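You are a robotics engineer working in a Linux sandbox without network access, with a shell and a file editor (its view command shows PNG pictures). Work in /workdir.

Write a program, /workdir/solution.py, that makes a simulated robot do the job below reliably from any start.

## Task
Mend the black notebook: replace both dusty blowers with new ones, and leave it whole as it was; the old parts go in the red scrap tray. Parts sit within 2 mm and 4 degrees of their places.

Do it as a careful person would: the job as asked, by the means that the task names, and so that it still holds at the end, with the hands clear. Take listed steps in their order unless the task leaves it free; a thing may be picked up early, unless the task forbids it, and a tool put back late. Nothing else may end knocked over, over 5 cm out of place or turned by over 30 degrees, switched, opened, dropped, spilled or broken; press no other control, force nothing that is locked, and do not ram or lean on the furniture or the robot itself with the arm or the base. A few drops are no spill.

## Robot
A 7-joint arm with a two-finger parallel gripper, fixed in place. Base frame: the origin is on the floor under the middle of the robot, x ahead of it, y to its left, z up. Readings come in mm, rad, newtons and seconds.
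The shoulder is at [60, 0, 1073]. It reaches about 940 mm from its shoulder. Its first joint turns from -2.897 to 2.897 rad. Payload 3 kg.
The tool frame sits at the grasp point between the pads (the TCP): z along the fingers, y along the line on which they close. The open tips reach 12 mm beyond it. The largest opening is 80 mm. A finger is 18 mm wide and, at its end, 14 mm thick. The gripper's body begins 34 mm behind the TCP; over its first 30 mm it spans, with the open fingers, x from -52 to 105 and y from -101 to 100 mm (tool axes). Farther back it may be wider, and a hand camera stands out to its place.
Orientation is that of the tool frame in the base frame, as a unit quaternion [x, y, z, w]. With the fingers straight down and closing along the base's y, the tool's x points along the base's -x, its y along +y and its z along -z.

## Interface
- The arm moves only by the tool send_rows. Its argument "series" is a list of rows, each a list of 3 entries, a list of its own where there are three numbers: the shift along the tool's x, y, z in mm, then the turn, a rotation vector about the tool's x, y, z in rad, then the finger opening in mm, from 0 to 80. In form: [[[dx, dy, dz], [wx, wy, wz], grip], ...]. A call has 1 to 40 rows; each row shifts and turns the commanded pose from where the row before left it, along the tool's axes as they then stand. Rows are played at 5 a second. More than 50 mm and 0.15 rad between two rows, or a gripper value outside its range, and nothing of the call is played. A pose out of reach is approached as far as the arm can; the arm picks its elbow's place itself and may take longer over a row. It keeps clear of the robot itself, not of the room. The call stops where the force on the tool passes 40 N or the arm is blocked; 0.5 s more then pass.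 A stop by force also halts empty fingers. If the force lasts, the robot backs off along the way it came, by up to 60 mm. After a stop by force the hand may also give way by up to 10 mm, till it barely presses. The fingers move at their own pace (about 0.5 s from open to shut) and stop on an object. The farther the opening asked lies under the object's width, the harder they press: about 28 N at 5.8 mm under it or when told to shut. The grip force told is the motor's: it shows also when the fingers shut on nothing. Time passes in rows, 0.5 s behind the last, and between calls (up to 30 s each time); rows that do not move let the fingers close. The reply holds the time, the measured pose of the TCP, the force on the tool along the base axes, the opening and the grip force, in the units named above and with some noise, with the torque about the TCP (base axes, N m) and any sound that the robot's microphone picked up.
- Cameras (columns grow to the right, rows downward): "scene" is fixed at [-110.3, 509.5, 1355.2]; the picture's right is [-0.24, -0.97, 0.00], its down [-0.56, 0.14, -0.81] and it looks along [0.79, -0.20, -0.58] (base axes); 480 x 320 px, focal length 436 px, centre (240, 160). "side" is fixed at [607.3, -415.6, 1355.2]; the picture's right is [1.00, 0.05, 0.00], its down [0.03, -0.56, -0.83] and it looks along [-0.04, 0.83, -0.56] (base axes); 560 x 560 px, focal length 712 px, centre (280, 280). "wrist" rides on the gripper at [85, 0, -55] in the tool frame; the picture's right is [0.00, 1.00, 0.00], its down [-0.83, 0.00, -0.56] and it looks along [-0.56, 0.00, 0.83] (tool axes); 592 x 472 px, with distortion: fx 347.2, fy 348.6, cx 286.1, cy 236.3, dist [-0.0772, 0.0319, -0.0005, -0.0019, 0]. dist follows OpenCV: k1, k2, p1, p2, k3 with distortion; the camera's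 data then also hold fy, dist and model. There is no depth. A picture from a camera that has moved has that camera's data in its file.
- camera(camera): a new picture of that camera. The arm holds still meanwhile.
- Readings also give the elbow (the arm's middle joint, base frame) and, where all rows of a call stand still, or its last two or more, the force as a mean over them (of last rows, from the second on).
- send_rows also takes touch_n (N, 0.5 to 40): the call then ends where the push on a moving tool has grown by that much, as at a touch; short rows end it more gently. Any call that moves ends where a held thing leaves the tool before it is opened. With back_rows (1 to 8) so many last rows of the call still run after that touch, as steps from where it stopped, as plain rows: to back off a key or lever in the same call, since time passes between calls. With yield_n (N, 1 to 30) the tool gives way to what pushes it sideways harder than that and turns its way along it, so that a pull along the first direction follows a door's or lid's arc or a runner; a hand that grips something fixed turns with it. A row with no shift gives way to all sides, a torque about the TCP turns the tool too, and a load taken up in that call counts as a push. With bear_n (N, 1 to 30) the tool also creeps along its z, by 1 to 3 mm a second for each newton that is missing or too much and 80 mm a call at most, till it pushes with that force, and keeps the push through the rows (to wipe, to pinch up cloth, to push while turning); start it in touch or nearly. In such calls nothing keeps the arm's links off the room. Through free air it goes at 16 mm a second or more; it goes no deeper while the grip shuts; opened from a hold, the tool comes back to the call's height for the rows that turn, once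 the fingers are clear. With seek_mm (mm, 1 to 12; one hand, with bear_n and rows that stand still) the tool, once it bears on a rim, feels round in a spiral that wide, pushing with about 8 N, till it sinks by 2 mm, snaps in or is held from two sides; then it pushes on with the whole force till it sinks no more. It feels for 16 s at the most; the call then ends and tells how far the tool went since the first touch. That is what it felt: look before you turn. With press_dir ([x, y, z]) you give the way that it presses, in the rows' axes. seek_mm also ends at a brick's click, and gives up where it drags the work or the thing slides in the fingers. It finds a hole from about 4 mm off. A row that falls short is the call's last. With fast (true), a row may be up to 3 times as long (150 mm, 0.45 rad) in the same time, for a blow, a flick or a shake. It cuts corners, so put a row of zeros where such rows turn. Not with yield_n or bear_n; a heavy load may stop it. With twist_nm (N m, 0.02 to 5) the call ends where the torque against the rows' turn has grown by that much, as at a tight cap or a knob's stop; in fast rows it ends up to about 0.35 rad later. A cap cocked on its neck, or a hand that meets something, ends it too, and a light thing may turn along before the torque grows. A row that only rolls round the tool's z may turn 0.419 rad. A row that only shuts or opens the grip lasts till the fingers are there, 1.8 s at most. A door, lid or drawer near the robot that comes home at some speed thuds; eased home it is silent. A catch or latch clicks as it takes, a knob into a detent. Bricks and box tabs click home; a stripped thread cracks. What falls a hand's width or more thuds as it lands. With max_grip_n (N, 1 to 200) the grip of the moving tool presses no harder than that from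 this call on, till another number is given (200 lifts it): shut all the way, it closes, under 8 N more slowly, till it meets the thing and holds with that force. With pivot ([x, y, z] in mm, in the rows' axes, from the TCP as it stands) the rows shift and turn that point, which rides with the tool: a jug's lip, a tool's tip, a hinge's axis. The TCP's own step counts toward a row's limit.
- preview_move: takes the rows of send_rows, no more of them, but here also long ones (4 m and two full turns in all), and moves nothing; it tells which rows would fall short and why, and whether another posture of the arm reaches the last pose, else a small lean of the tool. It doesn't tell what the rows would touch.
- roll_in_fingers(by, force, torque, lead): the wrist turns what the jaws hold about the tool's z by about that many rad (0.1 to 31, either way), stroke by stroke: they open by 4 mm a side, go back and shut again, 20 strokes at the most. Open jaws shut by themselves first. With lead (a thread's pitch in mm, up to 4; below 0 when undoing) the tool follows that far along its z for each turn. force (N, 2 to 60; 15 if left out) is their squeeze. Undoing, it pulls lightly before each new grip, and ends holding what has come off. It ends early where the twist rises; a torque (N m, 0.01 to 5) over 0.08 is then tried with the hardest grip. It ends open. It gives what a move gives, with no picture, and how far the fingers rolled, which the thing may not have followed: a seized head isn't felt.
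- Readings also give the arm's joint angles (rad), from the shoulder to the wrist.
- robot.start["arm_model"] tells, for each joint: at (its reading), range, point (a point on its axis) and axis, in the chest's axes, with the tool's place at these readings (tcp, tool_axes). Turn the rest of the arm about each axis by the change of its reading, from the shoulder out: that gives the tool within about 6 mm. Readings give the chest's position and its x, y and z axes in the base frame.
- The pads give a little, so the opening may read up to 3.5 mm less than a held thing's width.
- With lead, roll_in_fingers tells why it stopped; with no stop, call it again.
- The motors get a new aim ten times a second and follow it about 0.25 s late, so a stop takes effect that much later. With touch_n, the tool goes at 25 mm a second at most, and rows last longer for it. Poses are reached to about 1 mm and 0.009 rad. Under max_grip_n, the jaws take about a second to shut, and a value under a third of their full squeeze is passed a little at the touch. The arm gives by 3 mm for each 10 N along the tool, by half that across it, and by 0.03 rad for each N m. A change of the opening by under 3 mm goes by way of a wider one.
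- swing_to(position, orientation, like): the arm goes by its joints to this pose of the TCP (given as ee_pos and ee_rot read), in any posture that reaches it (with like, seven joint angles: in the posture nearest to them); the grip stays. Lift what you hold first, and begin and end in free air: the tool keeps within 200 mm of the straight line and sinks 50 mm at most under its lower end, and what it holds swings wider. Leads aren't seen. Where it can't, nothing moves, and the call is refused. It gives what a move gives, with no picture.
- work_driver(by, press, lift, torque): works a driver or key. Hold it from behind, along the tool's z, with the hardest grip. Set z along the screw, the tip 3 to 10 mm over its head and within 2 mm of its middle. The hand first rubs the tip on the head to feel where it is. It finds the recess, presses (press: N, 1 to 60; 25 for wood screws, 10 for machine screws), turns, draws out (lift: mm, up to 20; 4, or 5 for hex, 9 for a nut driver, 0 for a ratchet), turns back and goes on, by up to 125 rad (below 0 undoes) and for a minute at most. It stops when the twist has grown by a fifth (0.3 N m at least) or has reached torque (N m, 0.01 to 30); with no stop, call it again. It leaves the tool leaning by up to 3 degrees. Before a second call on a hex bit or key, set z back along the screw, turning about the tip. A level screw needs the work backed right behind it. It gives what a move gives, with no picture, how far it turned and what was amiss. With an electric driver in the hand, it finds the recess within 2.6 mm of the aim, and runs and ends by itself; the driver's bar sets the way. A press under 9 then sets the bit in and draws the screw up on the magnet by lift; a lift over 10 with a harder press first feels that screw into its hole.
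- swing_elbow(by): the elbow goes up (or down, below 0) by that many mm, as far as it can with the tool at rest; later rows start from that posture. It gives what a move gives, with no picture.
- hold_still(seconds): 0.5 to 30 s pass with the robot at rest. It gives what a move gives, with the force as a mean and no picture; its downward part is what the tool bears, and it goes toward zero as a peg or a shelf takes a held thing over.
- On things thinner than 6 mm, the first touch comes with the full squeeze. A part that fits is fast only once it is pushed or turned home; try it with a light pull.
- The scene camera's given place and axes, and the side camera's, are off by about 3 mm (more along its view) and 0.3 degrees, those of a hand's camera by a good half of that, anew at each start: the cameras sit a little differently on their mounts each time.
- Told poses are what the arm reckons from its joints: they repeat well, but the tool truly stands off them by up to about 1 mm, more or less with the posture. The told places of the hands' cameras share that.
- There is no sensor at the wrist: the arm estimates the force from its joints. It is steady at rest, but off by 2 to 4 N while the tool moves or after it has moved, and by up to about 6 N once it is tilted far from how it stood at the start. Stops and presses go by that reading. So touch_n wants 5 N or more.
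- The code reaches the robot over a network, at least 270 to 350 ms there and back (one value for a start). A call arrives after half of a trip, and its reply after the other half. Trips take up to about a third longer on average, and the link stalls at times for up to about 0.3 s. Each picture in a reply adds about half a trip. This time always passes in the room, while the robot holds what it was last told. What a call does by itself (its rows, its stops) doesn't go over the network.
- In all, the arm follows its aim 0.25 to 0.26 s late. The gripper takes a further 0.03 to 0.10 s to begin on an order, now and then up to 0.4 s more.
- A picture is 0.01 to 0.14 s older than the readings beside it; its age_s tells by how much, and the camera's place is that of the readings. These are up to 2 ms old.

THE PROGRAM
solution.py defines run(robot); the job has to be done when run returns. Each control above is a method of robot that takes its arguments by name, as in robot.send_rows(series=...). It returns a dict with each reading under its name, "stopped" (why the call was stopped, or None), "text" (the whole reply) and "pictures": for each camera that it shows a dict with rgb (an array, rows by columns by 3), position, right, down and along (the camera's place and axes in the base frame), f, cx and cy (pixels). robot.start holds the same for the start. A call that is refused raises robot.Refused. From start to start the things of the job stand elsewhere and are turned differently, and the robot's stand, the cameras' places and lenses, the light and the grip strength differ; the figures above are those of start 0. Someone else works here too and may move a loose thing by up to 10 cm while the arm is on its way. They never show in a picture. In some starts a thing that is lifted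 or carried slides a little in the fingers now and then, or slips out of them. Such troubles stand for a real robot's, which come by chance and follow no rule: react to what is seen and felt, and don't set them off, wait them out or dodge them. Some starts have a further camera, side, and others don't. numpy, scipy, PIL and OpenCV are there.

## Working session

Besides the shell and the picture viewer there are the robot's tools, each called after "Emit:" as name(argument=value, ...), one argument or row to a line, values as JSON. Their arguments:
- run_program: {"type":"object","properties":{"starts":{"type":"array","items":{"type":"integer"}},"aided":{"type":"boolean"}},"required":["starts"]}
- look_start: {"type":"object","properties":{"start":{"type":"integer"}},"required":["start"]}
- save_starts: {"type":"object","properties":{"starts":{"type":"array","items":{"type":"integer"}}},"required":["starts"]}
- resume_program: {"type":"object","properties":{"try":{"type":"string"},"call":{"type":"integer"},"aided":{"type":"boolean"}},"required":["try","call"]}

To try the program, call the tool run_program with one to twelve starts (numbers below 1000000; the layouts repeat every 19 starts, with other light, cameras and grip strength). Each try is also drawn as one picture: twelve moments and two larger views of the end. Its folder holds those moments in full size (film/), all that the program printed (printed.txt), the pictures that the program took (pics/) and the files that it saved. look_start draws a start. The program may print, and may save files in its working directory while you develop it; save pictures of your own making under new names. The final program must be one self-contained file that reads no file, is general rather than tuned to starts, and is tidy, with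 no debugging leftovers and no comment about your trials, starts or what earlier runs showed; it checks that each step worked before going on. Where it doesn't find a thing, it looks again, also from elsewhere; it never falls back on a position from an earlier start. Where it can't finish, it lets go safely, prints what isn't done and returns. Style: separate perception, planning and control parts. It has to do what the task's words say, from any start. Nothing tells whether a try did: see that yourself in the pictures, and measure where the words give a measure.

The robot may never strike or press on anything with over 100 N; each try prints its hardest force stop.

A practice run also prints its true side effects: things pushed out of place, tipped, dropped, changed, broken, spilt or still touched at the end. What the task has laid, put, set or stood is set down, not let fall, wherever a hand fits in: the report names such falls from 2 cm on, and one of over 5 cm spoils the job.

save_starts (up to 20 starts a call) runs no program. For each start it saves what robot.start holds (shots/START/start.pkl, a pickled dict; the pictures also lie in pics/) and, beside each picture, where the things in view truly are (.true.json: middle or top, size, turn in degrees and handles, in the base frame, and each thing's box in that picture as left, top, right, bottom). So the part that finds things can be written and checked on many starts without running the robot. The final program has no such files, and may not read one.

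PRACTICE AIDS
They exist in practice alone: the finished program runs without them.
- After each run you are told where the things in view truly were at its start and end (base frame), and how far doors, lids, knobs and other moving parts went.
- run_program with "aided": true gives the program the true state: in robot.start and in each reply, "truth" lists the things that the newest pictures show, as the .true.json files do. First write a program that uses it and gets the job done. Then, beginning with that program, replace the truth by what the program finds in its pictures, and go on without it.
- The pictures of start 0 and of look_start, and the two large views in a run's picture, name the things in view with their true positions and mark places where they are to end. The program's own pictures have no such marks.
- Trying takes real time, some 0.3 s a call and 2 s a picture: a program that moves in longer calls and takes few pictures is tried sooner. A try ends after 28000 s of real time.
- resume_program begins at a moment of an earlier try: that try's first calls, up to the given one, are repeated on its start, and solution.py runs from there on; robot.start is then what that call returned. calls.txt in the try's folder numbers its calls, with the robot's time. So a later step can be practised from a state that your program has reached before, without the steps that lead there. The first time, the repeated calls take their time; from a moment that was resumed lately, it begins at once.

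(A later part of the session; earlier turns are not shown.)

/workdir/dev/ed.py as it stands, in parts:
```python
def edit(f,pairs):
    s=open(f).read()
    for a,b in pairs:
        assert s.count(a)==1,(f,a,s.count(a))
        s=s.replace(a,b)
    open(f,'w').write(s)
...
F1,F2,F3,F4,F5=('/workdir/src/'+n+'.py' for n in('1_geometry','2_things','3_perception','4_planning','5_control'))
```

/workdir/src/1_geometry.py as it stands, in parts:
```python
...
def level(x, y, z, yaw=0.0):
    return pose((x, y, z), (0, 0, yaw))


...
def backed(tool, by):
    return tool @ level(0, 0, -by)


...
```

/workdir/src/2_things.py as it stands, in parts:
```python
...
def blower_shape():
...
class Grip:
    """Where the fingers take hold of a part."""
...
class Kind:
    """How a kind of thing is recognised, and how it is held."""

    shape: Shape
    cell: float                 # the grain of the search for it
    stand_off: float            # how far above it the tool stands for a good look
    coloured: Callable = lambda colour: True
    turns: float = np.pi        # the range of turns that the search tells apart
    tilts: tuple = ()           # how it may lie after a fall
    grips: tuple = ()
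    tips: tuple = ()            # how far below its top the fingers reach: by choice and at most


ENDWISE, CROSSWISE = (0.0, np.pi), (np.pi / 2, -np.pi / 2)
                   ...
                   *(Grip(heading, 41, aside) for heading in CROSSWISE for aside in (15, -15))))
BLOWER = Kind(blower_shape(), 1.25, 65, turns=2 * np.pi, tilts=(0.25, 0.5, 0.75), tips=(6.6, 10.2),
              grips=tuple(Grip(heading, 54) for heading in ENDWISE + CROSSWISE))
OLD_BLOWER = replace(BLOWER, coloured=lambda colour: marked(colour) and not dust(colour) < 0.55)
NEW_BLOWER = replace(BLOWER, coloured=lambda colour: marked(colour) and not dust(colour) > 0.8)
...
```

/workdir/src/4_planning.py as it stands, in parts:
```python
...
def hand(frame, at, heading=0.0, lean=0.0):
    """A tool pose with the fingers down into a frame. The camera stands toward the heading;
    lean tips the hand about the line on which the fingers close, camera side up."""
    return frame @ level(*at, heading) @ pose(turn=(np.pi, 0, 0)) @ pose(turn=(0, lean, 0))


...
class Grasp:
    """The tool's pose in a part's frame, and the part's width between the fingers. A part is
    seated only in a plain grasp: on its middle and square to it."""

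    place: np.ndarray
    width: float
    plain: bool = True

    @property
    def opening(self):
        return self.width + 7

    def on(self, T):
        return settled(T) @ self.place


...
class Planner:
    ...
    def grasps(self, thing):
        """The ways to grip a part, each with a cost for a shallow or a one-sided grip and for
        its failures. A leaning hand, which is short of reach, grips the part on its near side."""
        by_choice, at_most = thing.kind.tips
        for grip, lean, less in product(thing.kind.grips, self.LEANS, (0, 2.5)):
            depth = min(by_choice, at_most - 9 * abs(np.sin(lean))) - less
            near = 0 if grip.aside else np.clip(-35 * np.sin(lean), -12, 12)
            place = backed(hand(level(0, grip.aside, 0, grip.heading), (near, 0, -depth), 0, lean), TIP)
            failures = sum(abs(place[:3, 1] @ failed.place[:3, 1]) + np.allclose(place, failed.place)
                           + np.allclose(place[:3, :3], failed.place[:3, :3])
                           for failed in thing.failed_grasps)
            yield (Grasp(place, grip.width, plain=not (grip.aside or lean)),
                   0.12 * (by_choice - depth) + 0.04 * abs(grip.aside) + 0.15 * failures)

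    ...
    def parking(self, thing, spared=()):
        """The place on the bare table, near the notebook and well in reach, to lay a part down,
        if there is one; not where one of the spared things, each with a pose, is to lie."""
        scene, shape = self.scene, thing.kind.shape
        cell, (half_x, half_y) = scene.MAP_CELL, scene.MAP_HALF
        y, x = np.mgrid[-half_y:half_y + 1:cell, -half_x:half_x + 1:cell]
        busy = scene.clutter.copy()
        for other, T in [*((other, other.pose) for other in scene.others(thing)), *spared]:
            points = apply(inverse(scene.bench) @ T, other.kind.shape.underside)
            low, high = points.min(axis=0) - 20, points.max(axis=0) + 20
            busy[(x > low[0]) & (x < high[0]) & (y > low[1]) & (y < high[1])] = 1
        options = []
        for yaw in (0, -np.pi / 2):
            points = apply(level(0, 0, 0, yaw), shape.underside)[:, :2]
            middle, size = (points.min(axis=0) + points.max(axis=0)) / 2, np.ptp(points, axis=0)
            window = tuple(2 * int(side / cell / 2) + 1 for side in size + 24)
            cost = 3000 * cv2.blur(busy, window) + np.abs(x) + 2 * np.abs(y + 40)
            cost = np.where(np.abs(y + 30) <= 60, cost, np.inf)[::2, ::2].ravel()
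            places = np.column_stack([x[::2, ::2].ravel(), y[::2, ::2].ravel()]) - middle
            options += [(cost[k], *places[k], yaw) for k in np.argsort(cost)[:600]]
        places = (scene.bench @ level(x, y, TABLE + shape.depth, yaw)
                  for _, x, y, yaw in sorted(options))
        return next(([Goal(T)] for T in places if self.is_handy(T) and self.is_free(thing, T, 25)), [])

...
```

```bash
cd /workdir; cat src/3_perception*
```

```text
# ======================================================================
# Perception: pictures
# ======================================================================


def behind(eye, points, T, solids):
    """Which points the boxes of a thing at pose T hide from the eye."""
    back = inverse(T)
    starts = apply(back, points)
    rays = apply(back, eye) - starts
    enter, leave = crossing(starts, rays, widened(solids, -0.2))
    skin = 1.0 / np.linalg.norm(rays, axis=1)[:, None]
    return ((leave > np.maximum(enter, skin)) & (enter < 1)).any(axis=1)


class View:
    """One picture with its camera; for the wrist camera, also the tool's pose."""

    def __init__(self, picture, mount=None, opening=80.0):
        self.rgb = cv2.GaussianBlur(picture["rgb"].astype(np.float32), (0, 0), 0.7)
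        self.focal = np.array([picture["f"], picture.get("fy", picture["f"])])
        self.centre = np.array([picture["cx"], picture["cy"]]) - 0.5
        self.dist = np.array(picture.get("dist", np.zeros(5)), float)
        axes = np.column_stack([picture["right"], picture["down"], picture["along"]])
        self.told = pose(picture["position"], Rotation.from_matrix(axes).as_rotvec())
        self.camera, self.screens = self.told, []
        if mount is not None:
            self.camera = self.told @ mount
            self.tool = self.told @ inverse(CAMERA)
            self.screens = [(self.tool, widened(finger_solids(opening), 1.5))]
        slope = np.linalg.norm(self.rgb[:, 2:] - self.rgb[:, :-2], axis=2) / 2
        self.noise = max(0.5, float(np.percentile(slope, 35)))

    def project(self, points):
        """Pixels of base-frame points, and whether each falls inside the picture."""
        local = apply(inverse(self.camera), points)
        depth = np.maximum(local[..., 2], 1.0)
        x, y = np.clip(local[..., 0] / depth, -3, 3), np.clip(local[..., 1] / depth, -3, 3)
        k1, k2, p1, p2, k3 = self.dist
        r2 = x * x + y * y
        gain = 1 + r2 * (k1 + r2 * (k2 + r2 * k3))
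        bent = np.stack([x * gain + 2 * p1 * x * y + p2 * (r2 + 2 * x * x),
                         y * gain + p1 * (r2 + 2 * y * y) + 2 * p2 * x * y], axis=-1)
        pixels = bent * self.focal + self.centre
        inside = (pixels > 3).all(-1) & (pixels < np.array(self.rgb.shape[1::-1]) - 4).all(-1)
        return pixels, inside & (local[..., 2] > 20) & (r2 < 3)

    def sample(self, pixels):
        pixels = pixels.astype(np.float32)
        return cv2.remap(self.rgb, pixels[..., 0], pixels[..., 1], cv2.INTER_LINEAR,
                         borderMode=cv2.BORDER_REPLICATE)

    def sees(self, points, screens=()):
        seen = self.project(points)[1]
        for T, solids in [*self.screens, *screens]:
            seen[seen] = ~behind(self.camera[:3, 3], points[seen], T, solids)
        return seen

    def colour(self, points, screens=()):
        """The median colour at some points; not a number where they are hidden."""
        seen = self.sees(points, screens)
        if seen.mean() < 0.25:
            return np.full(3, np.nan)
        return np.median(self.sample(self.project(points[seen])[0][None])[0], axis=0)

    def grazes(self, T):
        """Whether the top of a thing at this pose is seen too flatly to be measured."""
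        eye = apply(inverse(T), self.camera[:3, 3])
        return eye[2] < 0.35 * np.hypot(*eye[:2])

    def from_above(self, frame, half, cell):
        """The picture laid onto the plane of a frame, and the mask of what is in view."""
        xs, ys = (np.arange(-round(h / cell), round(h / cell) + 1) * cell for h in half)
        points = apply(frame, np.stack([*np.meshgrid(xs, ys), np.zeros((len(ys), len(xs)))], -1))
        pixels, seen = self.project(points)
        coarse = self.sees(points[::4, ::4].reshape(-1, 3)).reshape(points[::4, ::4].shape[:2])
        seen &= np.kron(coarse, np.ones((4, 4), bool))[:len(ys), :len(xs)]
        across, along = np.gradient(pixels, axis=1) / 4, np.gradient(pixels, axis=0) / 4
        return sum(self.sample(pixels + i * across + j * along) for i, j in CORNERS) / 4, seen


# ======================================================================
# Perception: fitting a shape to the edges in a picture
# ======================================================================


def edge_points(view, shape, T, screens, limit=None):
    """The edge points in view: sign, pixel, normal in the picture, and the slopes at which
    each moves along that normal (px) as the thing shifts and turns in its own frame."""
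    points = apply(T, shape.points)
    to_camera = inverse(view.camera) @ T
    facing = np.cross(shape.tangents, inverse(to_camera)[:3, 3] - shape.points)[:, 2]
    index = np.flatnonzero((facing * shape.sides >= 0)
                           & view.sees(points, [(T, shape.solids), *screens]))
    if limit and len(index) > limit:
        index = index[np.linspace(0, len(index) - 1, limit).astype(int)]
    pixels = view.project(points[index])[0]
    along = view.project(points[index] + 0.1 * shape.tangents[index] @ T[:3, :3].T)[0] - pixels
    normals = along[:, ::-1] * [1, -1] / (np.linalg.norm(along, axis=1)[:, None] + 1e-12)
    local = apply(to_camera, shape.points[index])
    push = normals * view.focal / local[:, 2:]
    push = np.column_stack([push, -(push * local[:, :2]).sum(axis=1) / local[:, 2]])
    push = push @ to_camera[:3, :3]
    slopes = np.hstack([push, np.cross(shape.points[index], push)])
    return shape.signs[index], pixels, normals, slopes.astype(np.float32)


def edges_near(view, signs, pixels, normals, reach, count):
    """The clearest edges that cross each normal within reach: how far along it they lie
    (px), and how clear they are (0 to 1)."""
    steps = np.arange(-2 * np.ceil(reach) - 3, 2 * np.ceil(reach) + 4, dtype=np.float32) / 2
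    line = pixels[:, None] + steps[None, :, None] * normals[:, None]
    along = normals[:, None, ::-1] * [-1, 1]
    strips = [view.sample(line + k * along) for k in (-2, -1, 0, 1, 2)]
    profile = sum(strips) / len(strips)
    slope = (profile[:, 4:] - profile[:, :-4]) / 2
    skew = np.linalg.norm(strips[-1] - strips[0], axis=2)[:, 3:-3] / 4
    strength = np.linalg.norm(slope, axis=2)
    here, before, after = strength[:, 1:-1], strength[:, :-2], strength[:, 2:]
    peak = (here >= before) & (here > after) & (skew < 0.6 * here)
    peak &= signs[:, None] * slope[:, 1:-1].sum(axis=2) >= 0
    clear = peak * here ** 2 / (here ** 2 + (1.5 * view.noise) ** 2)
    way = steps[3:-3] + peak * (after - before) / np.maximum(4 * (2 * here - before - after), 1e-6)
    best = np.argsort(-clear * np.exp(-0.1 * (way / reach) ** 2), axis=1)[:, :count]
    return np.take_along_axis(way, best, 1), np.take_along_axis(clear, best, 1)


def fit(view, shape, T, spread, screens=()):
    """Moves a pose, by about its spread (three shifts, three turns), till the shape's edges
    lie on those in the picture. Many trial poses climb at once and the best one is kept."""
    start, spread = T, np.array(spread, float)
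    chance = np.random.default_rng(0)
    for trials, scatter, widths in ((96, 1.0, (4, 3, 3, 2, 2, 1.5, 1.5, 1, 1)),
                                    (24, 0.35, (3, 2, 2, 1.5, 1.5, 1, 1)),
                                    (1, 0.0, (1.5, 1, 1, 1)), (1, 0.0, (1, 0.8, 0.8, 0.8))):
        *points, slopes = edge_points(view, shape, T, screens, 500 if trials > 1 else None)
        if len(slopes) == 0:
            break
        reach = min(30, 3 + 2.5 * scatter * np.linalg.norm(slopes * spread, axis=1).mean())
        ways, clears = edges_near(view, *points, reach, 5)
        squares = (slopes[:, :, None] * slopes[:, None, :]).reshape(-1, 36)
        steps = chance.normal(size=(trials, 6)) * spread * scatter
        steps[0] = 0
        gone = offset(start, T)
        for width in widths:
            misses = ways - (steps.astype(np.float32) @ slopes.T)[:, :, None]
            likes = clears * np.exp(-0.5 * (misses / width) ** 2)
            strain = (gone + steps) / spread
            score = likes.max(axis=2).sum(axis=1) - 0.5 * (strain ** 2).sum(axis=1)
            weights = likes ** 2 / (likes.sum(axis=2, keepdims=True) + 0.02)
            firmness = (weights.sum(axis=2) @ squares).reshape(-1, 6, 6) + np.diag(spread ** -2)
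            pull = (weights * misses).sum(axis=2) @ slopes - strain / spread
            steps += np.linalg.solve(firmness, pull[:, :, None])[:, :, 0]
        step = steps[score.argmax()]
        T = T @ pose(step[:3], step[3:])
    return T


def likeness(view, shape, T, screens=(), both_ways=False):
    """The share of a shape's edges in view that the picture bears out at this pose. It is low
    where the edges of one direction disagree, and zero where too few show; with both_ways,
    edges of both directions have to show."""
    *points, slopes = edge_points(view, shape, T, screens)
    crosswise = np.abs(slopes[:, 0]) > np.abs(slopes[:, 1])
    groups = [group for group in (crosswise, ~crosswise) if group.sum() >= 20]
    if len(slopes) < 70 or (both_ways and len(groups) < 2):
        return 0.0
    ways, clears = edges_near(view, *points, 2.0, 2)
    borne = (clears * np.exp(-0.5 * ways ** 2)).max(axis=1)
    return min(borne.mean(), *(borne[group].mean() + 0.2 for group in groups))


def recognition(view, kind, T, screens=()):
    """The likeness of a thing that has turned up at a new pose, if its colours are right and
    it would not be mostly hidden there."""
    if T is None or not kind.coloured(lambda own: view.colour(apply(T, own), screens)):
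        return 0.0
    points = apply(T, kind.shape.points)
    if view.sees(points, screens).sum() < 0.65 * view.sees(points).sum():
        return 0.0
    return likeness(view, kind.shape, T, screens, both_ways=True)


LIKE_ENOUGH, SURE = 0.52, 0.72


# ======================================================================
# Perception: searching a picture
# ======================================================================


def edge_field(view, frame, half, cell):
    """Edge directions on a plane, as complex numbers of twice their angle."""
    image, seen = view.from_above(frame, half, cell)
    slope = (cv2.Sobel(image, cv2.CV_32F, 1, 0) + 1j * cv2.Sobel(image, cv2.CV_32F, 0, 1)) / 8
    energy = cv2.GaussianBlur((np.abs(slope) ** 2).sum(axis=2), (0, 0), 1.0)
    field = (slope ** 2).sum(axis=2) / (energy + (1.5 * view.noise) ** 2)
    field *= cv2.erode(seen.astype(np.uint8), np.ones((3, 3), np.uint8))
    real, imaginary = (cv2.GaussianBlur(part, (0, 0), 0.7) for part in (field.real, field.imag))
    return (real + 1j * imaginary).astype(np.complex64)


def sweep(view, kind, frames, span, turns):
    """Scored poses at which a thing may lie on the planes of the frames, within span of their
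    origins and turned by up to half of turns either way."""
    shape, cell = kind.shape, kind.cell
    own = np.abs(shape.points[:, 2] - shape.plane) < 1.5
    points, tangents = (part[own, :2] @ [1, 1j] for part in (shape.points, shape.tangents))
    rim = int(np.abs(points).max() / cell) + 2
    middle = round(span / cell)
    size = [fft.next_fast_len(2 * (middle + rim) + 1)] * 2
    yaws = np.arange(-turns / 2, turns / 2, 2.5 / rim)
    stencils = np.zeros((len(yaws), *size), np.complex64)
    for stencil, spin in zip(stencils, np.exp(1j * yaws)):
        at = np.round(points * spin / cell)
        np.add.at(stencil, (at.imag.astype(int), at.real.astype(int)), -(tangents * spin) ** 2)
    stencils = np.conj(fft.fft2(stencils, overwrite_x=True))
    inner, near, found = slice(rim, rim + 2 * middle + 1), round(6 / cell), []
    for frame in frames:
        field = edge_field(view, frame @ level(0, 0, shape.plane), [(middle + rim) * cell] * 2, cell)
        scores = fft.ifft2(fft.fft2(field, size) * stencils, overwrite_x=True).real[:, inner, inner]
        for _ in range(6):
            k, row, column = np.unravel_index(scores.argmax(), scores.shape)
            found.append((scores[k, row, column],
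                          frame @ level((column - middle) * cell, (row - middle) * cell, 0, yaws[k])))
            scores[np.abs(wrap(yaws - yaws[k])) < 0.6, max(0, row - near):row + near + 1,
                   max(0, column - near):column + near + 1] = -np.inf
    return found


def best_pose(view, kind, seeds, spread, screens=(), taken=()):
    """Fits the most promising seeds; the best pose that is not taken by another thing, or None."""
    def is_taken(T):
        return any(distance(T, other) < 25 for other in taken)

    tried, best, best_share = [], None, LIKE_ENOUGH
    for _, seed in sorted(seeds, key=lambda scored: -scored[0]):
        if is_taken(seed) or any(np.linalg.norm(offset(old, seed) / spread) < 2 for old in tried):
            continue
        tried.append(seed)
        T = fit(view, kind.shape, seed, spread, screens)
        T = fit(view, kind.shape, T, np.array(spread) / 2, screens)
        share = recognition(view, kind, T, screens)
        if share > best_share and not is_taken(T):
            best, best_share = T, share
        if len(tried) == 16:
            break
    return best


def search(view, kind, around, heights, span, screens=(), taken=()):
    """The pose of a thing that lies about level near a pose, its top at one of the heights."""
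    frames = [level(*around[:2, 3], z, yaw_of(around)) for z in heights]
    seeds = sweep(view, kind, frames, span, kind.turns)
    turn = kind.cell / 70
    return best_pose(view, kind, seeds, (2, 2, 4, turn, turn, turn), screens, taken)


def search_tilted(view, kind, around, heights, span, screens=(), taken=()):
    """The pose of a thing that has come to lie aslant near a pose."""
    slants = [pose(turn=(tilt * np.cos(way), tilt * np.sin(way), 0))
              for tilt in kind.tilts for way in np.arange(8) * np.pi / 4]
    frames = [level(*around[:2, 3], z, yaw_of(around)) @ slant for z in heights for slant in slants]
    seeds = sweep(view, kind, frames, span, 1.2)
    turn = kind.tilts[0] / 3
    return best_pose(view, kind, seeds, (2.5, 2.5, 4, turn, turn, turn / 2), screens, taken)


def dark_on_blue(view, frame, span):
    """Places on a plane where something large and dark lies on blue, the likeliest first."""
    cell = 10.0
    image, seen = view.from_above(frame, (span, span), cell)
    bright = image.mean(axis=2)
    blue = seen & (image[..., 2] - image[..., 0] > 0.3 * bright) & (image[..., 1] > image[..., 0])
    dark = seen & ~blue & (bright < 0.6 * np.percentile(bright[seen], 75))
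    radius = np.hypot(*np.mgrid[-22:23, -22:23]) * cell
    disc, ring = (radius < 90).astype(float), ((radius > 110) & (radius < 220)).astype(float)
    score = cv2.filter2D(dark.astype(float), -1, disc / disc.sum()) ** 2
    score *= cv2.filter2D(blue.astype(float), -1, ring / ring.sum())
    places = []
    for _ in range(2):
        row, column = np.unravel_index(score.argmax(), score.shape)
        if score[row, column] > 0.01:
            places.append(frame @ level(column * cell - span, row * cell - span, 0))
        score[max(0, row - 20):row + 21, max(0, column - 20):column + 21] = 0
    return places


def clutter(view, frame, half, cell):
    """A map of a plane that is 1 where there is an edge or nothing can be seen."""
    image, seen = view.from_above(frame, half, cell)
    image = cv2.GaussianBlur(image, (0, 0), 1.0)
    slope = np.hypot(*np.gradient(image, axis=(0, 1))) / (image + 10)
    return (~seen | (slope.max(axis=2) > 0.13)).astype(np.float32)


def solve_mount(views, poses):
    """The correction of the wrist camera's mount under which all views put one level thing in
    the same place; also that place, and the largest misfit."""
    corners = spots(rectangle((-90, 90), (-50, 50))[:4])
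    seen = [apply(inverse(view.camera) @ T, corners) for view, T in zip(views, poses)]

    def misfits(x):
        mount, place = pose(x[:3], x[3:6]), level(*x[6:])
        return np.ravel([apply(view.told @ mount, own) - apply(place, corners)
                         for view, own in zip(views, seen)])

    def costs(x):
        return np.r_[misfits(x) / 0.5, x[:3] / 3, x[3:6] / 0.004]

    x = least_squares(costs, np.r_[np.zeros(6), poses[0][:3, 3], yaw_of(poses[0])],
                      x_scale=[1, 1, 1, 0.01, 0.01, 0.01, 1, 1, 1, 0.01]).x
    return pose(x[:3], x[3:6]), level(*x[6:]), np.abs(misfits(x)).max()


# ======================================================================
# Perception: keeping track of the things
# ======================================================================


class Scene:
    """The things on the bench. The bench's frame is where the closed notebook was found, with
    y pointing away from the robot."""

    MAP_HALF, MAP_CELL = (700.0, 200.0), 5.0

    def __init__(self):
        self.bench = None
        self.clutter = 1.0
        self.case = Thing("notebook", CASE)
        self.cover = Thing("cover", COVER)
        self.pipe = Thing("heat pipe", PIPE)
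        self.tray = Thing("scrap tray", TRAY)
        self.old = [Thing("dusty blower", OLD_BLOWER) for _ in BLOWER_SEATS]
        self.new = [Thing("new blower", NEW_BLOWER) for _ in BLOWER_SEATS]
        self.things = [self.case, self.cover, self.pipe, self.tray, *self.old, *self.new]

    def others(self, thing):
        return [other for other in self.things if other is not thing and other.pose is not None]

    def bodies(self, but=None):
        return [other.body for other in self.others(but)]

    def set_bench(self, T):
        """The notebook is closed, so it goes wherever its cover is seen."""
        self.bench = self.cover.pose = self.case.pose = T
        self.case.holder = self.cover

    def map_clutter(self, view):
        seen = clutter(view, raised(self.bench, TABLE), self.MAP_HALF, self.MAP_CELL)
        self.clutter = np.minimum(self.clutter, seen)

    def detach(self, thing):
        for other in self.things:
            if other is thing or other.holder is thing:
                other.holder = None

    def place(self, thing, T):
        """Notes where a thing was seen; what it holds has gone along."""
        T = T if thing.kind.tilts else flat(T)
        for other in self.others(thing):
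            if other.holder is thing:
                other.pose = T @ inverse(thing.pose) @ other.pose
        if thing.pose is not None and distance(T, thing.pose) > 12:
            thing.failed_grasps = []
        thing.pose, thing.lost = T, False

    def follow(self, view, thing, play=2.0):
        """Measures a thing that should be within about play of where it was; False if not."""
        shape, screens = thing.kind.shape, self.bodies(thing)
        spread = shape.spread(play)
        if not thing.kind.tilts:
            spread[3:5] = 0.002
        T = fit(view, shape, thing.pose, spread, screens)
        if likeness(view, shape, T, screens) < LIKE_ENOUGH:
            return False
        self.place(thing, T)
        return True

    def find(self, view, thing, around, span):
        """Searches a picture for a thing within span of a pose; False if it is not there."""
        kind, screens = thing.kind, self.bodies(thing)
        taken = [other.pose for other in self.others(thing)
                 if other.kind.shape is kind.shape and not other.lost]
        heights = self.bench[2, 3] + kind.shape.depth + np.linspace(TABLE, 0, 4)
        rating = partial(recognition, view, kind, screens=screens)
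        T = search(view, kind, around, heights, span, screens, taken)
        if kind.tilts and thing.pose is not None and rating(T) < SURE:
            aslant = search_tilted(view, kind, around, heights[1:], 60, screens, taken)
            T = max(T, aslant, key=rating)
        if T is not None:
            self.place(thing, T)
        return T is not None
```

```bash
cd /workdir; cat dev/t6.py dev/build.sh dev/drop.py dev/spy.py dev/ed.py dev/sumry.py dev/show.sh; ls runs | sed 's/_start.*//' | uniq -c
```

```text
from lab2 import *
def scene_for(i):
    st=pickle.load(open('shots/%d/start.pkl'%i,'rb')); K=Kinematics(st); B=truecover(i)
    if apply(inverse(B),K.shoulder)[1]>0: B=B@level(0,0,0,np.pi)
    s=Scene(); s.set_bench(B); p=Planner(s,K)
    y,x=np.mgrid[-200:201:5,-700:701:5]; s.clutter=1.0-((x>-665)&(x<-183)&(y>-180)&(y<88))
    s.tray.pose=B@level(*((281,-49) if i==15 else (290,-75)),-3.6)
    for b,x in zip(s.new,(240,340)): b.pose=B@level(x,60,-11.4)
    return s,p,B
def f(B,T): D=inverse(B)@T; return '(%.0f %.0f %.1f h%.0f l%.0f)'%(*D[:3,3],np.degrees(yaw_of(D)),np.degrees(tilt_of(D)))
if __name__=='__main__':
  for i in map(int,sys.argv[1:]):
    s,p,B=scene_for(i); stands=[Goal(b.pose) for b in s.new]; out=[]; t=time.time()
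    def go(th,goals,stands=()):
        pl=None
        while pl is None or pl.goal not in goals:
            pl=p.next_move(th,goals,stands); out.append('%s %s>%s%s'%(th.name[:3],f(B,pl.grasp.on(th.pose)),f(B,pl.grasp.on(pl.goal.pose)),' LACK %.1f'%pl.lack if pl.lack>0.05 else '')); s.detach(th); th.pose=pl.goal.pose
    pp=p.parking(s.pipe); go(s.cover,p.parking(s.cover,[(s.pipe,pp[0].pose)]))
    for th,seat in zip([s.pipe,*s.old],[PIPE_SEAT,*BLOWER_SEATS]): th.pose=B@seat
    go(s.pipe,pp)
    for b in s.old: go(b,p.tray_places(b))
    for b,seat in zip(s.new,BLOWER_SEATS): go(b,[Goal(seat,s.case)],stands)
    go(s.pipe,[Goal(PIPE_SEAT,s.case)]); go(s.cover,[Goal(np.eye(4),s.case)])
    print(i,'%.1fs'%(time.time()-t),*out,sep='\n   ')
#!/bin/sh
# usage: dev/build.sh [extra dev files...]; with none, the clean program
cd /workdir; cat src/[1-9]_*.py > solution.py
for f in "$@"; do cat dev/$f.py >> solution.py; done
python3 -m py_compile solution.py && wc -l solution.py


# ---- development only: dropping parts on purpose ----
_D={'rng':None,'done':set(),'arm':False}
@_wrap(Planner,'carry')
def _(old,p,start,end,thing,held,width):
    stops=old(p,start,end,thing,held,width); j=_S['job']
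    if _D['rng'] is None: _D['rng']=np.random.default_rng(int(j.robot.start['pictures']['scene']['rgb'].sum())%99991+_SEED)
    key=(id(thing),_S.get('step'))
    if key in _D['done'] or _D['rng'].random()>_RATE.get(thing.name,0): _D['done'].add(key); return stops
    _D['done'].add(key); a=j.arm; k=int(_D['rng'].uniform(.1,.95)*len(stops))
    a.move(*stops[:k+1],step=18)
    a.opening=width+6.5; a.move(*stops[k+1:k+3],step=18)
    _log('DROP',thing.name,_bt(a.pose@held)); a.move(raised(a.aim,12)); a.set_fingers(0)
    raise Setback('dropped '+thing.name)
@_wrap(Job,'insist')
def _(old,j,step):
    _S['step']=id(step); return old(j,step)
_SEED=0
_RATE={'cover':.8,'heat pipe':.8,'dusty blower':.7,'new blower':.7}


# ---- development only: logging ----
import pickle as _pk, time as _tm, traceback as _tb
_LOG=open('log.txt','w'); _REC=[]; _S={'call':0,'job':None,'truth':None,'clock':0,'set':[]}
np.set_printoptions(suppress=True,linewidth=200,precision=1)
_MM=np.array([1,1,1,1e3,1e3,1e3])
def _log(*a): print('%3d'%_S['call'],*a,file=_LOG,flush=True)
def _b(T):
    j=_S['job']; B=j.scene.bench if j and j.scene.bench is not None else np.eye(4)
    return offset(B,T)*_MM
def _bt(T):
    j=_S['job']; B=j.scene.bench if j and j.scene.bench is not None else np.eye(4)
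    D=inverse(B)@T; return np.r_[D[:3,3],np.degrees(yaw_of(D)),np.degrees(tilt_of(D))]
class _Robot:
    def __init__(s,r): s.r=r; s.start=r.start; s.Refused=r.Refused
    def camera(s,**k):
        _S['call']+=1; rep=s.r.camera(**k); _S['truth']=rep.get('truth'); _S['pic']=_S['call']; return rep
    def send_rows(s,series,**k):
        _S['call']+=1; rep=s.r.send_rows(series=series,**k); _S['clock']=rep['clock']
        T=pose(rep['ee_pos'],Rotation.from_quat(rep['ee_rot']).as_rotvec())
        extra=[l for l in rep['text'].splitlines() if 'heard' in l]
        if 'seek_mm' in k: extra=[rep['text'].replace('\n',' | ')]
        _log(' mv',len(series),k or '',_bt(T),'w',rep['grip_width'],'F',np.array(rep['contact_force']),'q',np.array(rep['joint angles'][:3]),*extra,(rep['stopped'] or '').replace('the force on the tool changed by as much as was asked; the commanded pose is now the measured one','touch')[:90])
        return rep
    def swing_to(s,**k):
        try: rep=s.r.swing_to(**k)
        except s.Refused as e: _log(' SWING refused',str(e)[:200]); raise
        _S['call']+=1; _S['clock']=rep['clock']
        T=pose(rep['ee_pos'],Rotation.from_quat(rep['ee_rot']).as_rotvec())
        _log(' SWING',_bt(T),'q',np.array(rep['joint angles']),rep['stopped']); return rep
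def _wrap(cls,name):
    def deco(f):
        old=getattr(cls,name); setattr(cls,name,lambda *a,**k:f(old,*a,**k))
    return deco
_lik=likeness
def likeness(*a,**k):
    _S['lik']=_lik(*a,**k); return _S['lik']
def _rec(what,sc,view,thing,was,scr,ok,**k):
    _REC.append(dict(what=what,pic=_S['pic'],name=thing.name,idx=sc.things.index(thing),was=was,now=thing.pose,ok=ok,screens=scr,mount=_S['job'].arm.mount,width=_S['job'].arm.width,lik=_S.get('lik'),bench=sc.bench,truth=_S['truth'],**k))
@_wrap(Scene,'follow')
def _(old,sc,view,thing,play=2.0):
    was=thing.pose; scr=sc.bodies(thing); ok=old(sc,view,thing,play); _rec('follow',sc,view,thing,was,scr,ok,play=play)
    d=''
    if ok and 'blower' in thing.name: d='dust %.2f'%dust(lambda own:view.colour(apply(thing.pose,own),scr))
    _log('SEE' if ok else 'NOT',thing.name,'%.2f'%_S['lik'],_bt(thing.pose),'d',offset(was,thing.pose)*_MM,d); return ok
@_wrap(Scene,'find')
def _(old,sc,view,thing,around,span):
    was=thing.pose; scr=sc.bodies(thing); t=_tm.process_time(); ok=old(sc,view,thing,around,span)
    if ok: likeness(view,thing.kind.shape,thing.pose,scr)
    _rec('find',sc,view,thing,was,scr,ok,around=around,span=span)
    _log('FOUND' if ok else 'NOTFOUND',thing.name,*(('%.2f'%_S['lik'],_bt(thing.pose)) if ok else ()),'%.1fs'%(_tm.process_time()-t)); return ok
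@_wrap(Planner,'plan')
def _(old,p,thing,goals,origin=None):
    t=_tm.process_time(); r=old(p,thing,goals,origin)
    _log('PLAN',thing.name,'lack %.1f cost %.2f'%(r.lack,r.cost),'from',_bt(r.grasp.on(thing.pose if origin is None else origin)),'to',_bt(r.grasp.on(r.goal.pose)),'w%d'%r.grasp.width,'%.1fs'%(_tm.process_time()-t))
    return r
@_wrap(Arm,'shift_mount')
def _(old,a,d):
    old(a,d); _log('MOUNT dz %.2f'%d,offset(np.eye(4),a.mount)*_MM,'bias',a.bias)
_sm=solve_mount
def solve_mount(v,p):
    r=_sm(v,p); _log('CALIB misfit %.2f'%r[2],offset(np.eye(4),r[0])*_MM); return r
def _sinit(s,m):
    Exception.__init__(s,m); _log('SETBACK',m); _S['set'].append('%d %s'%(_S['call'],m[:60]))
Setback.__init__=_sinit
@_wrap(Job,'insist')
def _(old,j,step):
    _S['job']=j; _log('STEP',getattr(step,'func',step).__name__, 't=%.0f'%_S['clock']); return old(j,step)
_run=run
def run(robot):
    try: _run(_Robot(robot))
    except Exception: print(_tb.format_exc()[-900:])
    _pk.dump(_REC,open('rec.pkl','wb'))
    print('setbacks',_S['set'])
def edit(f,pairs):
    s=open(f).read()
    for a,b in pairs:
        assert s.count(a)==1,(f,a,s.count(a))
        s=s.replace(a,b)
    open(f,'w').write(s)
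def between(f,a,b,new):
    s=open(f).read(); i=s.index(a); j=s.index(b,i) if b else len(s)
    open(f,'w').write(s[:i]+new+s[j:])
F1,F2,F3,F4,F5=('/workdir/src/'+n+'.py' for n in('1_geometry','2_things','3_perception','4_planning','5_control'))
from lab2 import *
# per run: sounds, pecks, final seat errors
for d in sorted(glob.glob('runs/%s*'%sys.argv[1]),key=lambda d:int(d.split('start')[1])):
    L=open(d+'/log.txt').read().splitlines(); R=pickle.load(open(d+'/rec.pkl','rb'))
    snd=''; 
    for l in L:
        if ' STEP ' in l: snd+='|'
        if 'heard' in l: snd+=''.join({'snap':'S','pop':'p'}.get(w,w[0].upper()+'?') for w in re.findall(r'[a-z]+',l.split('heard:')[1].split('stopped')[0]))
    case=None; err={}
    for r in R:
        if not r['ok']: continue
        if r['name']=='notebook': case=r['now']
        if r['name'] in('new blower','heat pipe','cover') and case is not None:
            seats={'new blower':BLOWER_SEATS,'heat pipe':[PIPE_SEAT],'cover':[np.eye(4)]}[r['name']]
            e=min((offset(case@s,r['now']) for s in seats),key=lambda e:np.linalg.norm(e[:3])); err[r['idx']]=e
    low=min((r['lik'],r['name'],r['pic']) for r in R if r['ok'])
    print(d[5:],snd,' '.join('%.1f/%.1f/%.1f'%(np.linalg.norm(e[:2]),e[2],np.degrees(wrap(2*e[5])/2)) for e in err.values()),'low %.2f %s %d'%low,'NOT',sum(not r['ok'] for r in R),'pecks',sum("mv" in l and "'touch_n': 7" in l for l in L))
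#!/bin/sh
# usage: show.sh RUN from to  : compact log
awk -v a=${2:-0} -v b=${3:-9999} '$1>=a && $1<=b' /workdir/runs/$1/log.txt | sed -e 's/  */ /g; s/\[ /[/g; s/ \]/]/g; s/stopped in row [0-9]*: /STOP /; s/the push on the tool.*asked/touch/' | cut -c1-${4:-170}
      1 002
      1 003
      1 004
      1 005
      1 006
      1 007
      6 008
      1 009
      1 010
      1 011
      1 012
      1 013
      6 014
     12 015
      8 016
      1 017
      1 018
      8 019
      1 020
      8 021
      1 022
```

```bash
cd /workdir; cat dev/lab2.py | head -40; dev/build.sh; python3 dev/t6.py 0 8 11; grep -h "PLAN" runs/019_start8/log.txt | cut -c1-170 | sed 's/  */ /g'
```

```text
import os,sys,glob,pickle,time,re
os.environ.setdefault('OMP_NUM_THREADS','1'); os.environ.setdefault('OPENBLAS_NUM_THREADS','1')
D=os.path.dirname(os.path.abspath(__file__))
for _f in sorted(glob.glob(D+'/../src/[1-9]_*.py')): exec(compile(open(_f).read(),_f,'exec'))
np.set_printoptions(suppress=True,linewidth=200,precision=2)
MM=np.array([1,1,1,1e3,1e3,1e3])
def load(f,mount,opening=None):
    f=glob.glob(f)[0]; r=pickle.load(open(f,'rb'))
    if opening is None:
        opening=r.get('width',80); m=re.search(r'/(\d\d)_[a-zA-Z_]+.pkl',f)
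        if m:
            for l in open(os.path.dirname(f)+'/printed.txt'):
                if l.startswith('L %d '%int(m.group(1))): opening=float(l.split(']')[1].split()[0])
    v=View(r['pictures']['wrist'],mount,opening); v.rep=r; v.name=f; return v
def G(n,tag): return 'runs/008_start%d/%s*.pkl'%(n,tag)
def mounts(): return pickle.load(open(D+'/mounts.pkl','rb'))
def overlay(v,items,s=1.5,gamma=.6,scr=(),text=''):
    im=(255*(np.clip(v.rgb,0,255)/255)**gamma).astype(np.uint8)[:,:,::-1]
    im=cv2.resize(im,None,fx=s,fy=s,interpolation=cv2.INTER_CUBIC)
    for kind,T in items:
        if T is None: continue
        *pts,J=edge_points(v,kind.shape,T,scr)
        if len(J)==0: continue
        w,c=edges_near(v,*pts,2.0,2); q=(c*np.exp(-.5*w**2)).max(1)
        for p,g in zip(pts[1],q): cv2.circle(im,tuple(np.round(((p+.5)*s-.5)*16).astype(int)),14,(0,255,0) if g>.35 else (0,0,255),-1,cv2.LINE_AA,4)
    cv2.putText(im,text,(5,20),0,.6,(0,255,255),2)
    return im
def tile(ims,cols,out='/tmp/a.png'):
    h=max(i.shape[0] for i in ims); w=max(i.shape[1] for i in ims)
    ims=[np.pad(i,((0,h-i.shape[0]),(0,w-i.shape[1]),(0,0))) for i in ims]
    while len(ims)%cols: ims.append(np.zeros_like(ims[0]))
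    cv2.imwrite(out,np.vstack([np.hstack(ims[r:r+cols]) for r in range(0,len(ims),cols)]))
def tpose(rep,name,dz,near=None,dy=0):
    c=[t for t in rep['truth'] if t['name']==name]
    if not c: return None
    t=min(c,key=lambda t:0 if near is None else np.linalg.norm(np.array(t['centre'])[:2]-near[:2]))
    return level(*t['centre'],np.radians(t['yaw']))@level(0,dy,dz)
def truecover(i):
    import json
    for f in glob.glob('shots/%d/pics/*.true.json'%i):
1579 solution.py
0
   0.4s
   cov (0 0 13.3 h0 l0)>(-510 -40 -25.7 h0 l0)
   hea (0 42 0.0 h0 l0)>(-320 -54 -24.8 h0 l0)
   dus (-98 42 -0.9 h0 l0)>(248 -75 -7.2 h0 l0)
   dus (98 42 -0.9 h0 l0)>(332 -75 -7.2 h0 l0)
   new (240 60 -6.0 h0 l0)>(-98 42 -0.9 h0 l0)
   new (340 60 -6.0 h0 l0)>(98 42 -0.9 h0 l0)
   hea (-320 -54 -24.8 h0 l0)>(0 42 0.0 h0 l0)
   cov (-510 -40 -25.7 h0 l0)>(0 0 13.3 h0 l0)
8
   0.4s
   cov (0 0 13.3 h0 l0)>(-510 -40 -25.7 h0 l0)
   hea (-0 42 0.0 h0 l0)>(-320 -54 -24.8 h0 l0)
   dus (-98 42 -0.9 h0 l0)>(248 -75 -7.2 h0 l0)
   dus (98 42 -0.9 h0 l0)>(332 -75 -7.2 h0 l0)
   new (240 60 -6.0 h0 l0)>(-98 42 -0.9 h0 l0)
   new (340 60 -6.0 h0 l0)>(98 42 -0.9 h0 l0)
   hea (-320 -54 -24.8 h0 l0)>(-0 42 0.0 h0 l0)
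   cov (-510 -40 -25.7 h0 l0)>(0 0 13.3 h0 l0)
11
   0.8s
   cov (0 0 13.3 h0 l0)>(-510 -40 -25.7 h0 l0)
   hea (0 42 0.0 h0 l0)>(-320 -54 -24.8 h0 l0)
   dus (-98 42 -0.9 h0 l0)>(248 -75 -7.2 h0 l0)
   dus (98 42 -0.9 h0 l0)>(332 -75 -7.2 h0 l0)
   new (240 60 -6.0 h0 l0)>(-98 42 -0.9 h0 l0)
   new (340 52 -6.2 h-90 l10)>(240 52 -6.2 h-90 l10)
   new (240 60 -6.0 h0 l0)>(98 42 -0.9 h0 l0)
   hea (-320 -54 -24.8 h0 l0)>(0 42 0.0 h0 l0)
   cov (-510 -40 -25.7 h0 l0)>(0 0 13.3 h0 l0)
 33 PLAN cover lack 0.0 cost 0.27 from [ 0. 0. 13.3 0. 0. ] to [-440. -40. -25.7 0. 0. ] 0.0s
 53 PLAN heat pipe lack 0.0 cost 0.47 from [-0.6 42.1 0. -0. 0. ] to [-244.1 -40. -24.8 -90. 0. ] 0.0s
 71 PLAN dusty blower lack 0.0 cost 0.29 from [-98.6 42.2 -0.9 -0. 0. ] to [247.8 -74.8 -7.4 -0. 0. ] 0.1s
 91 PLAN dusty blower lack 0.0 cost 0.27 from [97.4 42.1 -0.9 -0. 0. ] to [331.9 -75.4 -7. -0. 0. ] 0.1s
109 PLAN new blower lack 0.0 cost 0.27 from [239.7 60.9 -6.6 -0.5 0.6] to [-98.6 42.2 -0.9 -0. 0. ] 0.0s
130 PLAN new blower lack 0.0 cost 0.25 from [339.7 59.2 -4.3 -0.4 0.8] to [98.2 42.2 -0.2 0.1 0. ] 0.0s
151 PLAN heat pipe lack 0.0 cost 0.55 from [-245.4 -39.6 -26.3 -90.1 4.2] to [ 0.2 41.8 0.5 0.1 0. ] 0.0s
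181 PLAN cover lack 0.0 cost 0.27 from [-440.1 -40.2 -25.5 -0.1 0.1] to [ 0.3 -0.1 13.9 0.1 0. ] 0.0s
```

```bash
cd /workdir/dev; cat > e23.py <<'EOF'
from ed import *
edit(F2,[("""    tips: tuple = ()            # how far below its top the fingers reach: by choice and at most
""","""    tips: tuple = ()            # how far below its top the fingers reach: by choice and at most
    lean: float = 0.0           # the most that the hand may lean to seat it
"""),
("""BLOWER = Kind(blower_shape(), 1.25, 65, turns=2 * np.pi, tilts=(0.25, 0.5, 0.75), tips=(6.6, 10.2),
              grips=tuple(Grip(heading, 54) for heading in ENDWISE + CROSSWISE))
""","""BLOWER = Kind(blower_shape(), 1.25, 65, turns=2 * np.pi, tilts=(0.25, 0.5, 0.75), tips=(6.6, 10.2),
              grips=tuple(Grip(heading, 54) for heading in ENDWISE + CROSSWISE), lean=0.2)
""")])
edit(F4,[("""    \"\"\"The tool's pose in a part's frame, and the part's width between the fingers. A part is
    seated only in a plain grasp: on its middle and square to it.\"\"\"
""","""    \"\"\"The tool's pose in a part's frame, and the part's width between the fingers. A part is
    seated only in a plain grasp: on its middle and about square to it.\"\"\"
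"""),
("""            place = backed(hand(level(0, grip.aside, 0, grip.heading), (near, 0, -depth), 0, lean), TIP)
            failures = sum(abs(place[:3, 1] @ failed.place[:3, 1]) + np.allclose(place, failed.place)
                           + np.allclose(place[:3, :3], failed.place[:3, :3])
                           for failed in thing.failed_grasps)
            yield (Grasp(place, grip.width, plain=not (grip.aside or lean)),
""","""            tips = hand(level(0, grip.aside, 0, grip.heading), (near, 0, -depth), 0, lean)
            place = backed(tips, TIP)
            failures = sum(abs(place[:3, 1] @ old.place[:3, 1]) + np.allclose(place, old.place)
                           + np.allclose(place[:3, :3], old.place[:3, :3])
                           for old in thing.failed_grasps)
            yield (Grasp(place, grip.width, not grip.aside and abs(lean) <= thing.kind.lean),
"""),
("""cost = 3000 * cv2.blur(busy, window) + np.abs(x) + 2 * np.abs(y + 40)""",
 """cost = 3000 * cv2.blur(busy, window) + np.abs(x) + size[0] / 2 + 2 * np.abs(y + 40)"""),
])
EOF
python3 e23.py; cd ..; python3 dev/t6.py $(seq 0 18) | tr -d '\n' | sed -E 's/([0-9]+)   [0-9.]+s/\n\1/g; s/   / /g' | cut -c1-520 | awk '{print}' | sed -E 's/ h0 l0//g'
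```

```text
0 cov (0 0 13.3)>(-440 -40 -25.7) hea (0 42 0.0)>(-244 -40 -24.8 h-90 l0) dus (-98 42 -0.9)>(248 -75 -7.2) dus (98 42 -0.9)>(332 -75 -7.2) new (240 60 -6.0)>(-98 42 -0.9) new (340 60 -6.0)>(98 42 -0.9) hea (-244 -40 -24.8 h-90 l0)>(0 42 0.0) cov (-440 -40 -25.7)>(0 0 13.3)
1 cov (0 0 13.3)>(-440 -40 -25.7) hea (0 42 0.0)>(-244 -40 -24.8 h-90 l0) dus (-98 42 -0.9)>(248 -75 -7.2) dus (98 42 -0.9)>(332 -75 -7.2) new (240 60 -6.0)>(-98 42 -0.9) new (340 44 -6.7 h-90 l20)>(240 44 -6.7 h-90 l20) new (240 60 -6.0)>(98 42 -0.9) hea (-244 -40 -24.8 h-90 l0)>(0 42 0.0) cov (-440 -40 -25.7)>(0 0 13.3)
2 cov (0 0 13.3)>(-440 -40 -25.7) hea (-0 42 0.0)>(-244 -40 -24.8 h-90 l0) dus (-98 42 -0.9)>(248 -75 -7.2) dus (98 42 -0.9)>(332 -75 -7.2) new (240 60 -6.0)>(-98 42 -0.9) new (340 60 -6.0)>(98 42 -0.9) hea (-244 -40 -24.8 h-90 l0)>(-0 42 0.0) cov (-440 -40 -25.7)>(0 0 13.3)
3 cov (0 0 13.3)>(-440 -40 -25.7) hea (-0 42 0.0)>(-244 -40 -24.8 h-90 l0) dus (-98 42 -0.9)>(248 -75 -7.2) dus (98 42 -0.9)>(332 -75 -7.2) new (240 60 -6.0)>(-98 42 -0.9) new (340 60 -6.0)>(98 42 -0.9) hea (-244 -40 -24.8 h-90 l0)>(-0 42 0.0) cov (-440 -40 -25.7)>(0 0 13.3)
4 cov (0 0 13.3)>(-440 -40 -25.7) hea (0 42 0.0)>(-244 -40 -24.8 h-90 l0) dus (-98 42 -0.9)>(248 -75 -7.2) dus (98 42 -0.9)>(332 -75 -7.2) new (240 60 -6.0)>(-98 42 -0.9) new (340 60 -6.0)>(98 42 -0.9) hea (-244 -40 -24.8 h-90 l0)>(0 42 0.0) cov (-440 -40 -25.7)>(0 0 13.3)
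5 cov (0 0 13.3)>(-440 -40 -25.7) hea (0 42 0.0)>(-244 -40 -24.8 h-90 l0) dus (-98 42 -0.9)>(248 -75 -7.2) dus (98 42 -0.9)>(332 -75 -7.2) new (240 60 -6.0)>(-98 42 -0.9) new (340 60 -6.0)>(98 42 -0.9) hea (-244 -40 -24.8 h-90 l0)>(0 42 0.0) cov (-440 -40 -25.7)>(0 0 13.3)
6 cov (0 0 13.3)>(-440 -40 -25.7) hea (-0 42 0.0)>(-244 -40 -24.8 h-90 l0) dus (-98 42 -0.9)>(248 -75 -7.2) dus (98 42 -0.9)>(332 -75 -7.2) new (240 60 -6.0)>(-98 42 -0.9) new (340 60 -6.0)>(98 42 -0.9) hea (-244 -40 -24.8 h-90 l0)>(-0 42 0.0) cov (-440 -40 -25.7)>(0 0 13.3)
7 cov (0 0 13.3)>(-440 -40 -25.7) hea (0 42 0.0)>(-244 -40 -24.8 h-90 l0) dus (-98 42 -0.9)>(248 -75 -7.2) dus (98 42 -0.9)>(332 -75 -7.2) new (240 60 -6.0)>(-98 42 -0.9) new (340 44 -6.7 h-90 l20)>(240 44 -6.7 h-90 l20) new (240 60 -6.0)>(98 42 -0.9) hea (-244 -40 -24.8 h-90 l0)>(0 42 0.0) cov (-440 -40 -25.7)>(0 0 13.3)
8 cov (0 0 13.3)>(-440 -40 -25.7) hea (-0 42 0.0)>(-244 -40 -24.8 h-90 l0) dus (-98 42 -0.9)>(248 -75 -7.2) dus (98 42 -0.9)>(332 -75 -7.2) new (240 60 -6.0)>(-98 42 -0.9) new (340 60 -6.0)>(98 42 -0.9) hea (-244 -40 -24.8 h-90 l0)>(-0 42 0.0) cov (-440 -40 -25.7)>(0 0 13.3)
9 cov (0 0 13.3)>(-440 -40 -25.7) hea (-0 42 0.0)>(-244 -40 -24.8 h-90 l0) dus (-98 42 -0.9)>(248 -75 -7.2) dus (98 42 -0.9)>(332 -75 -7.2) new (240 60 -6.0)>(-98 42 -0.9) new (340 60 -6.0)>(98 42 -0.9) hea (-244 -40 -24.8 h-90 l0)>(-0 42 0.0) cov (-440 -40 -25.7)>(0 0 13.3)
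10 cov (0 0 13.3)>(-440 -40 -25.7) hea (0 42 0.0)>(-244 -40 -24.8 h-90 l0) dus (-98 42 -0.9)>(248 -75 -7.2) dus (98 42 -0.9)>(332 -75 -7.2) new (240 60 -6.0)>(-98 42 -0.9) new (340 60 -6.0)>(98 42 -0.9) hea (-244 -40 -24.8 h-90 l0)>(0 42 0.0) cov (-440 -40 -25.7)>(0 0 13.3)
11 cov (0 0 13.3)>(-440 -40 -25.7) hea (0 42 0.0)>(-244 -40 -24.8 h-90 l0) dus (-98 42 -0.9)>(248 -75 -7.2) dus (98 42 -0.9)>(332 -75 -7.2) new (240 60 -6.0)>(-98 42 -0.9) new (332 60 -6.2 h0 l10)>(90 42 -1.1 h0 l10) hea (-244 -40 -24.8 h-90 l0)>(0 42 0.0) cov (-440 -40 -25.7)>(0 0 13.3)
12 cov (0 0 13.3)>(-440 -40 -25.7) hea (0 42 0.0)>(-244 -40 -24.8 h-90 l0) dus (-98 42 -0.9)>(248 -75 -7.2) dus (98 42 -0.9)>(332 -75 -7.2) new (240 60 -6.0)>(-98 42 -0.9) new (340 60 -6.0)>(98 42 -0.9) hea (-244 -40 -24.8 h-90 l0)>(0 42 0.0) cov (-440 -40 -25.7)>(0 0 13.3)
13 cov (0 0 13.3)>(-440 -40 -25.7) hea (0 42 0.0)>(-244 -40 -24.8 h-90 l0) dus (-98 42 -0.9)>(248 -75 -7.2) dus (98 42 -0.9)>(332 -75 -7.2) new (240 60 -6.0)>(-98 42 -0.9) new (340 60 -6.0)>(98 42 -0.9) hea (-244 -40 -24.8 h-90 l0)>(0 42 0.0) cov (-440 -40 -25.7)>(0 0 13.3)
14 cov (0 0 13.3)>(-440 -40 -25.7) hea (0 42 0.0)>(-244 -40 -24.8 h-90 l0) dus (-98 42 -0.9)>(248 -75 -7.2) dus (98 42 -0.9)>(332 -75 -7.2) new (240 60 -6.0)>(-98 42 -0.9) new (340 60 -6.0)>(98 42 -0.9) hea (-244 -40 -24.8 h-90 l0)>(0 42 0.0) cov (-440 -40 -25.7)>(0 0 13.3)
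15 cov (0 0 13.3)>(-440 -40 -25.7) hea (0 42 0.0)>(-244 -40 -24.8 h-90 l0) dus (-98 42 -0.9)>(239 -49 -7.2) dus (98 42 -0.9)>(323 -49 -7.2) new (240 60 -6.0)>(-98 42 -0.9) new (340 60 -6.0)>(98 42 -0.9) hea (-244 -40 -24.8 h-90 l0)>(0 42 0.0) cov (-440 -40 -25.7)>(0 0 13.3)
16 cov (0 0 13.3)>(-440 -40 -25.7) hea (0 42 0.0)>(-244 -40 -24.8 h-90 l0) dus (-98 42 -0.9)>(248 -75 -7.2) dus (98 42 -0.9)>(332 -75 -7.2) new (232 60 -6.2 h0 l10)>(-106 42 -1.1 h0 l10) new (340 44 -6.7 h-90 l20)>(240 44 -6.7 h-90 l20) new (232 60 -6.2 h0 l10)>(90 42 -1.1 h0 l10) hea (-244 -40 -24.8 h-90 l0)>(0 42 0.0) cov (-440 -40 -25.7)>(0 0 13.3)
17 cov (0 0 13.3)>(-440 -40 -25.7) hea (-0 42 0.0)>(-244 -40 -24.8 h-90 l0) dus (-98 42 -0.9)>(248 -75 -7.2) dus (98 42 -0.9)>(332 -75 -7.2) new (240 60 -6.0)>(-98 42 -0.9) new (340 60 -6.0)>(98 42 -0.9) hea (-244 -40 -24.8 h-90 l0)>(-0 42 0.0) cov (-440 -40 -25.7)>(0 0 13.3)
18 cov (0 0 13.3)>(-440 -40 -25.7) hea (0 42 0.0)>(-244 -40 -24.8 h-90 l0) dus (-98 42 -0.9)>(248 -75 -7.2) dus (98 42 -0.9)>(332 -75 -7.2) new (240 60 -6.0)>(-98 42 -0.9) new (340 60 -6.0)>(98 42 -0.9) hea (-244 -40 -24.8 h-90 l0)>(0 42 0.0) cov (-440 -40 -25.7)>(0 0 13.3)
```

```bash
cd /workdir; dev/build.sh spy drop
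```

```text
1676 solution.py
```

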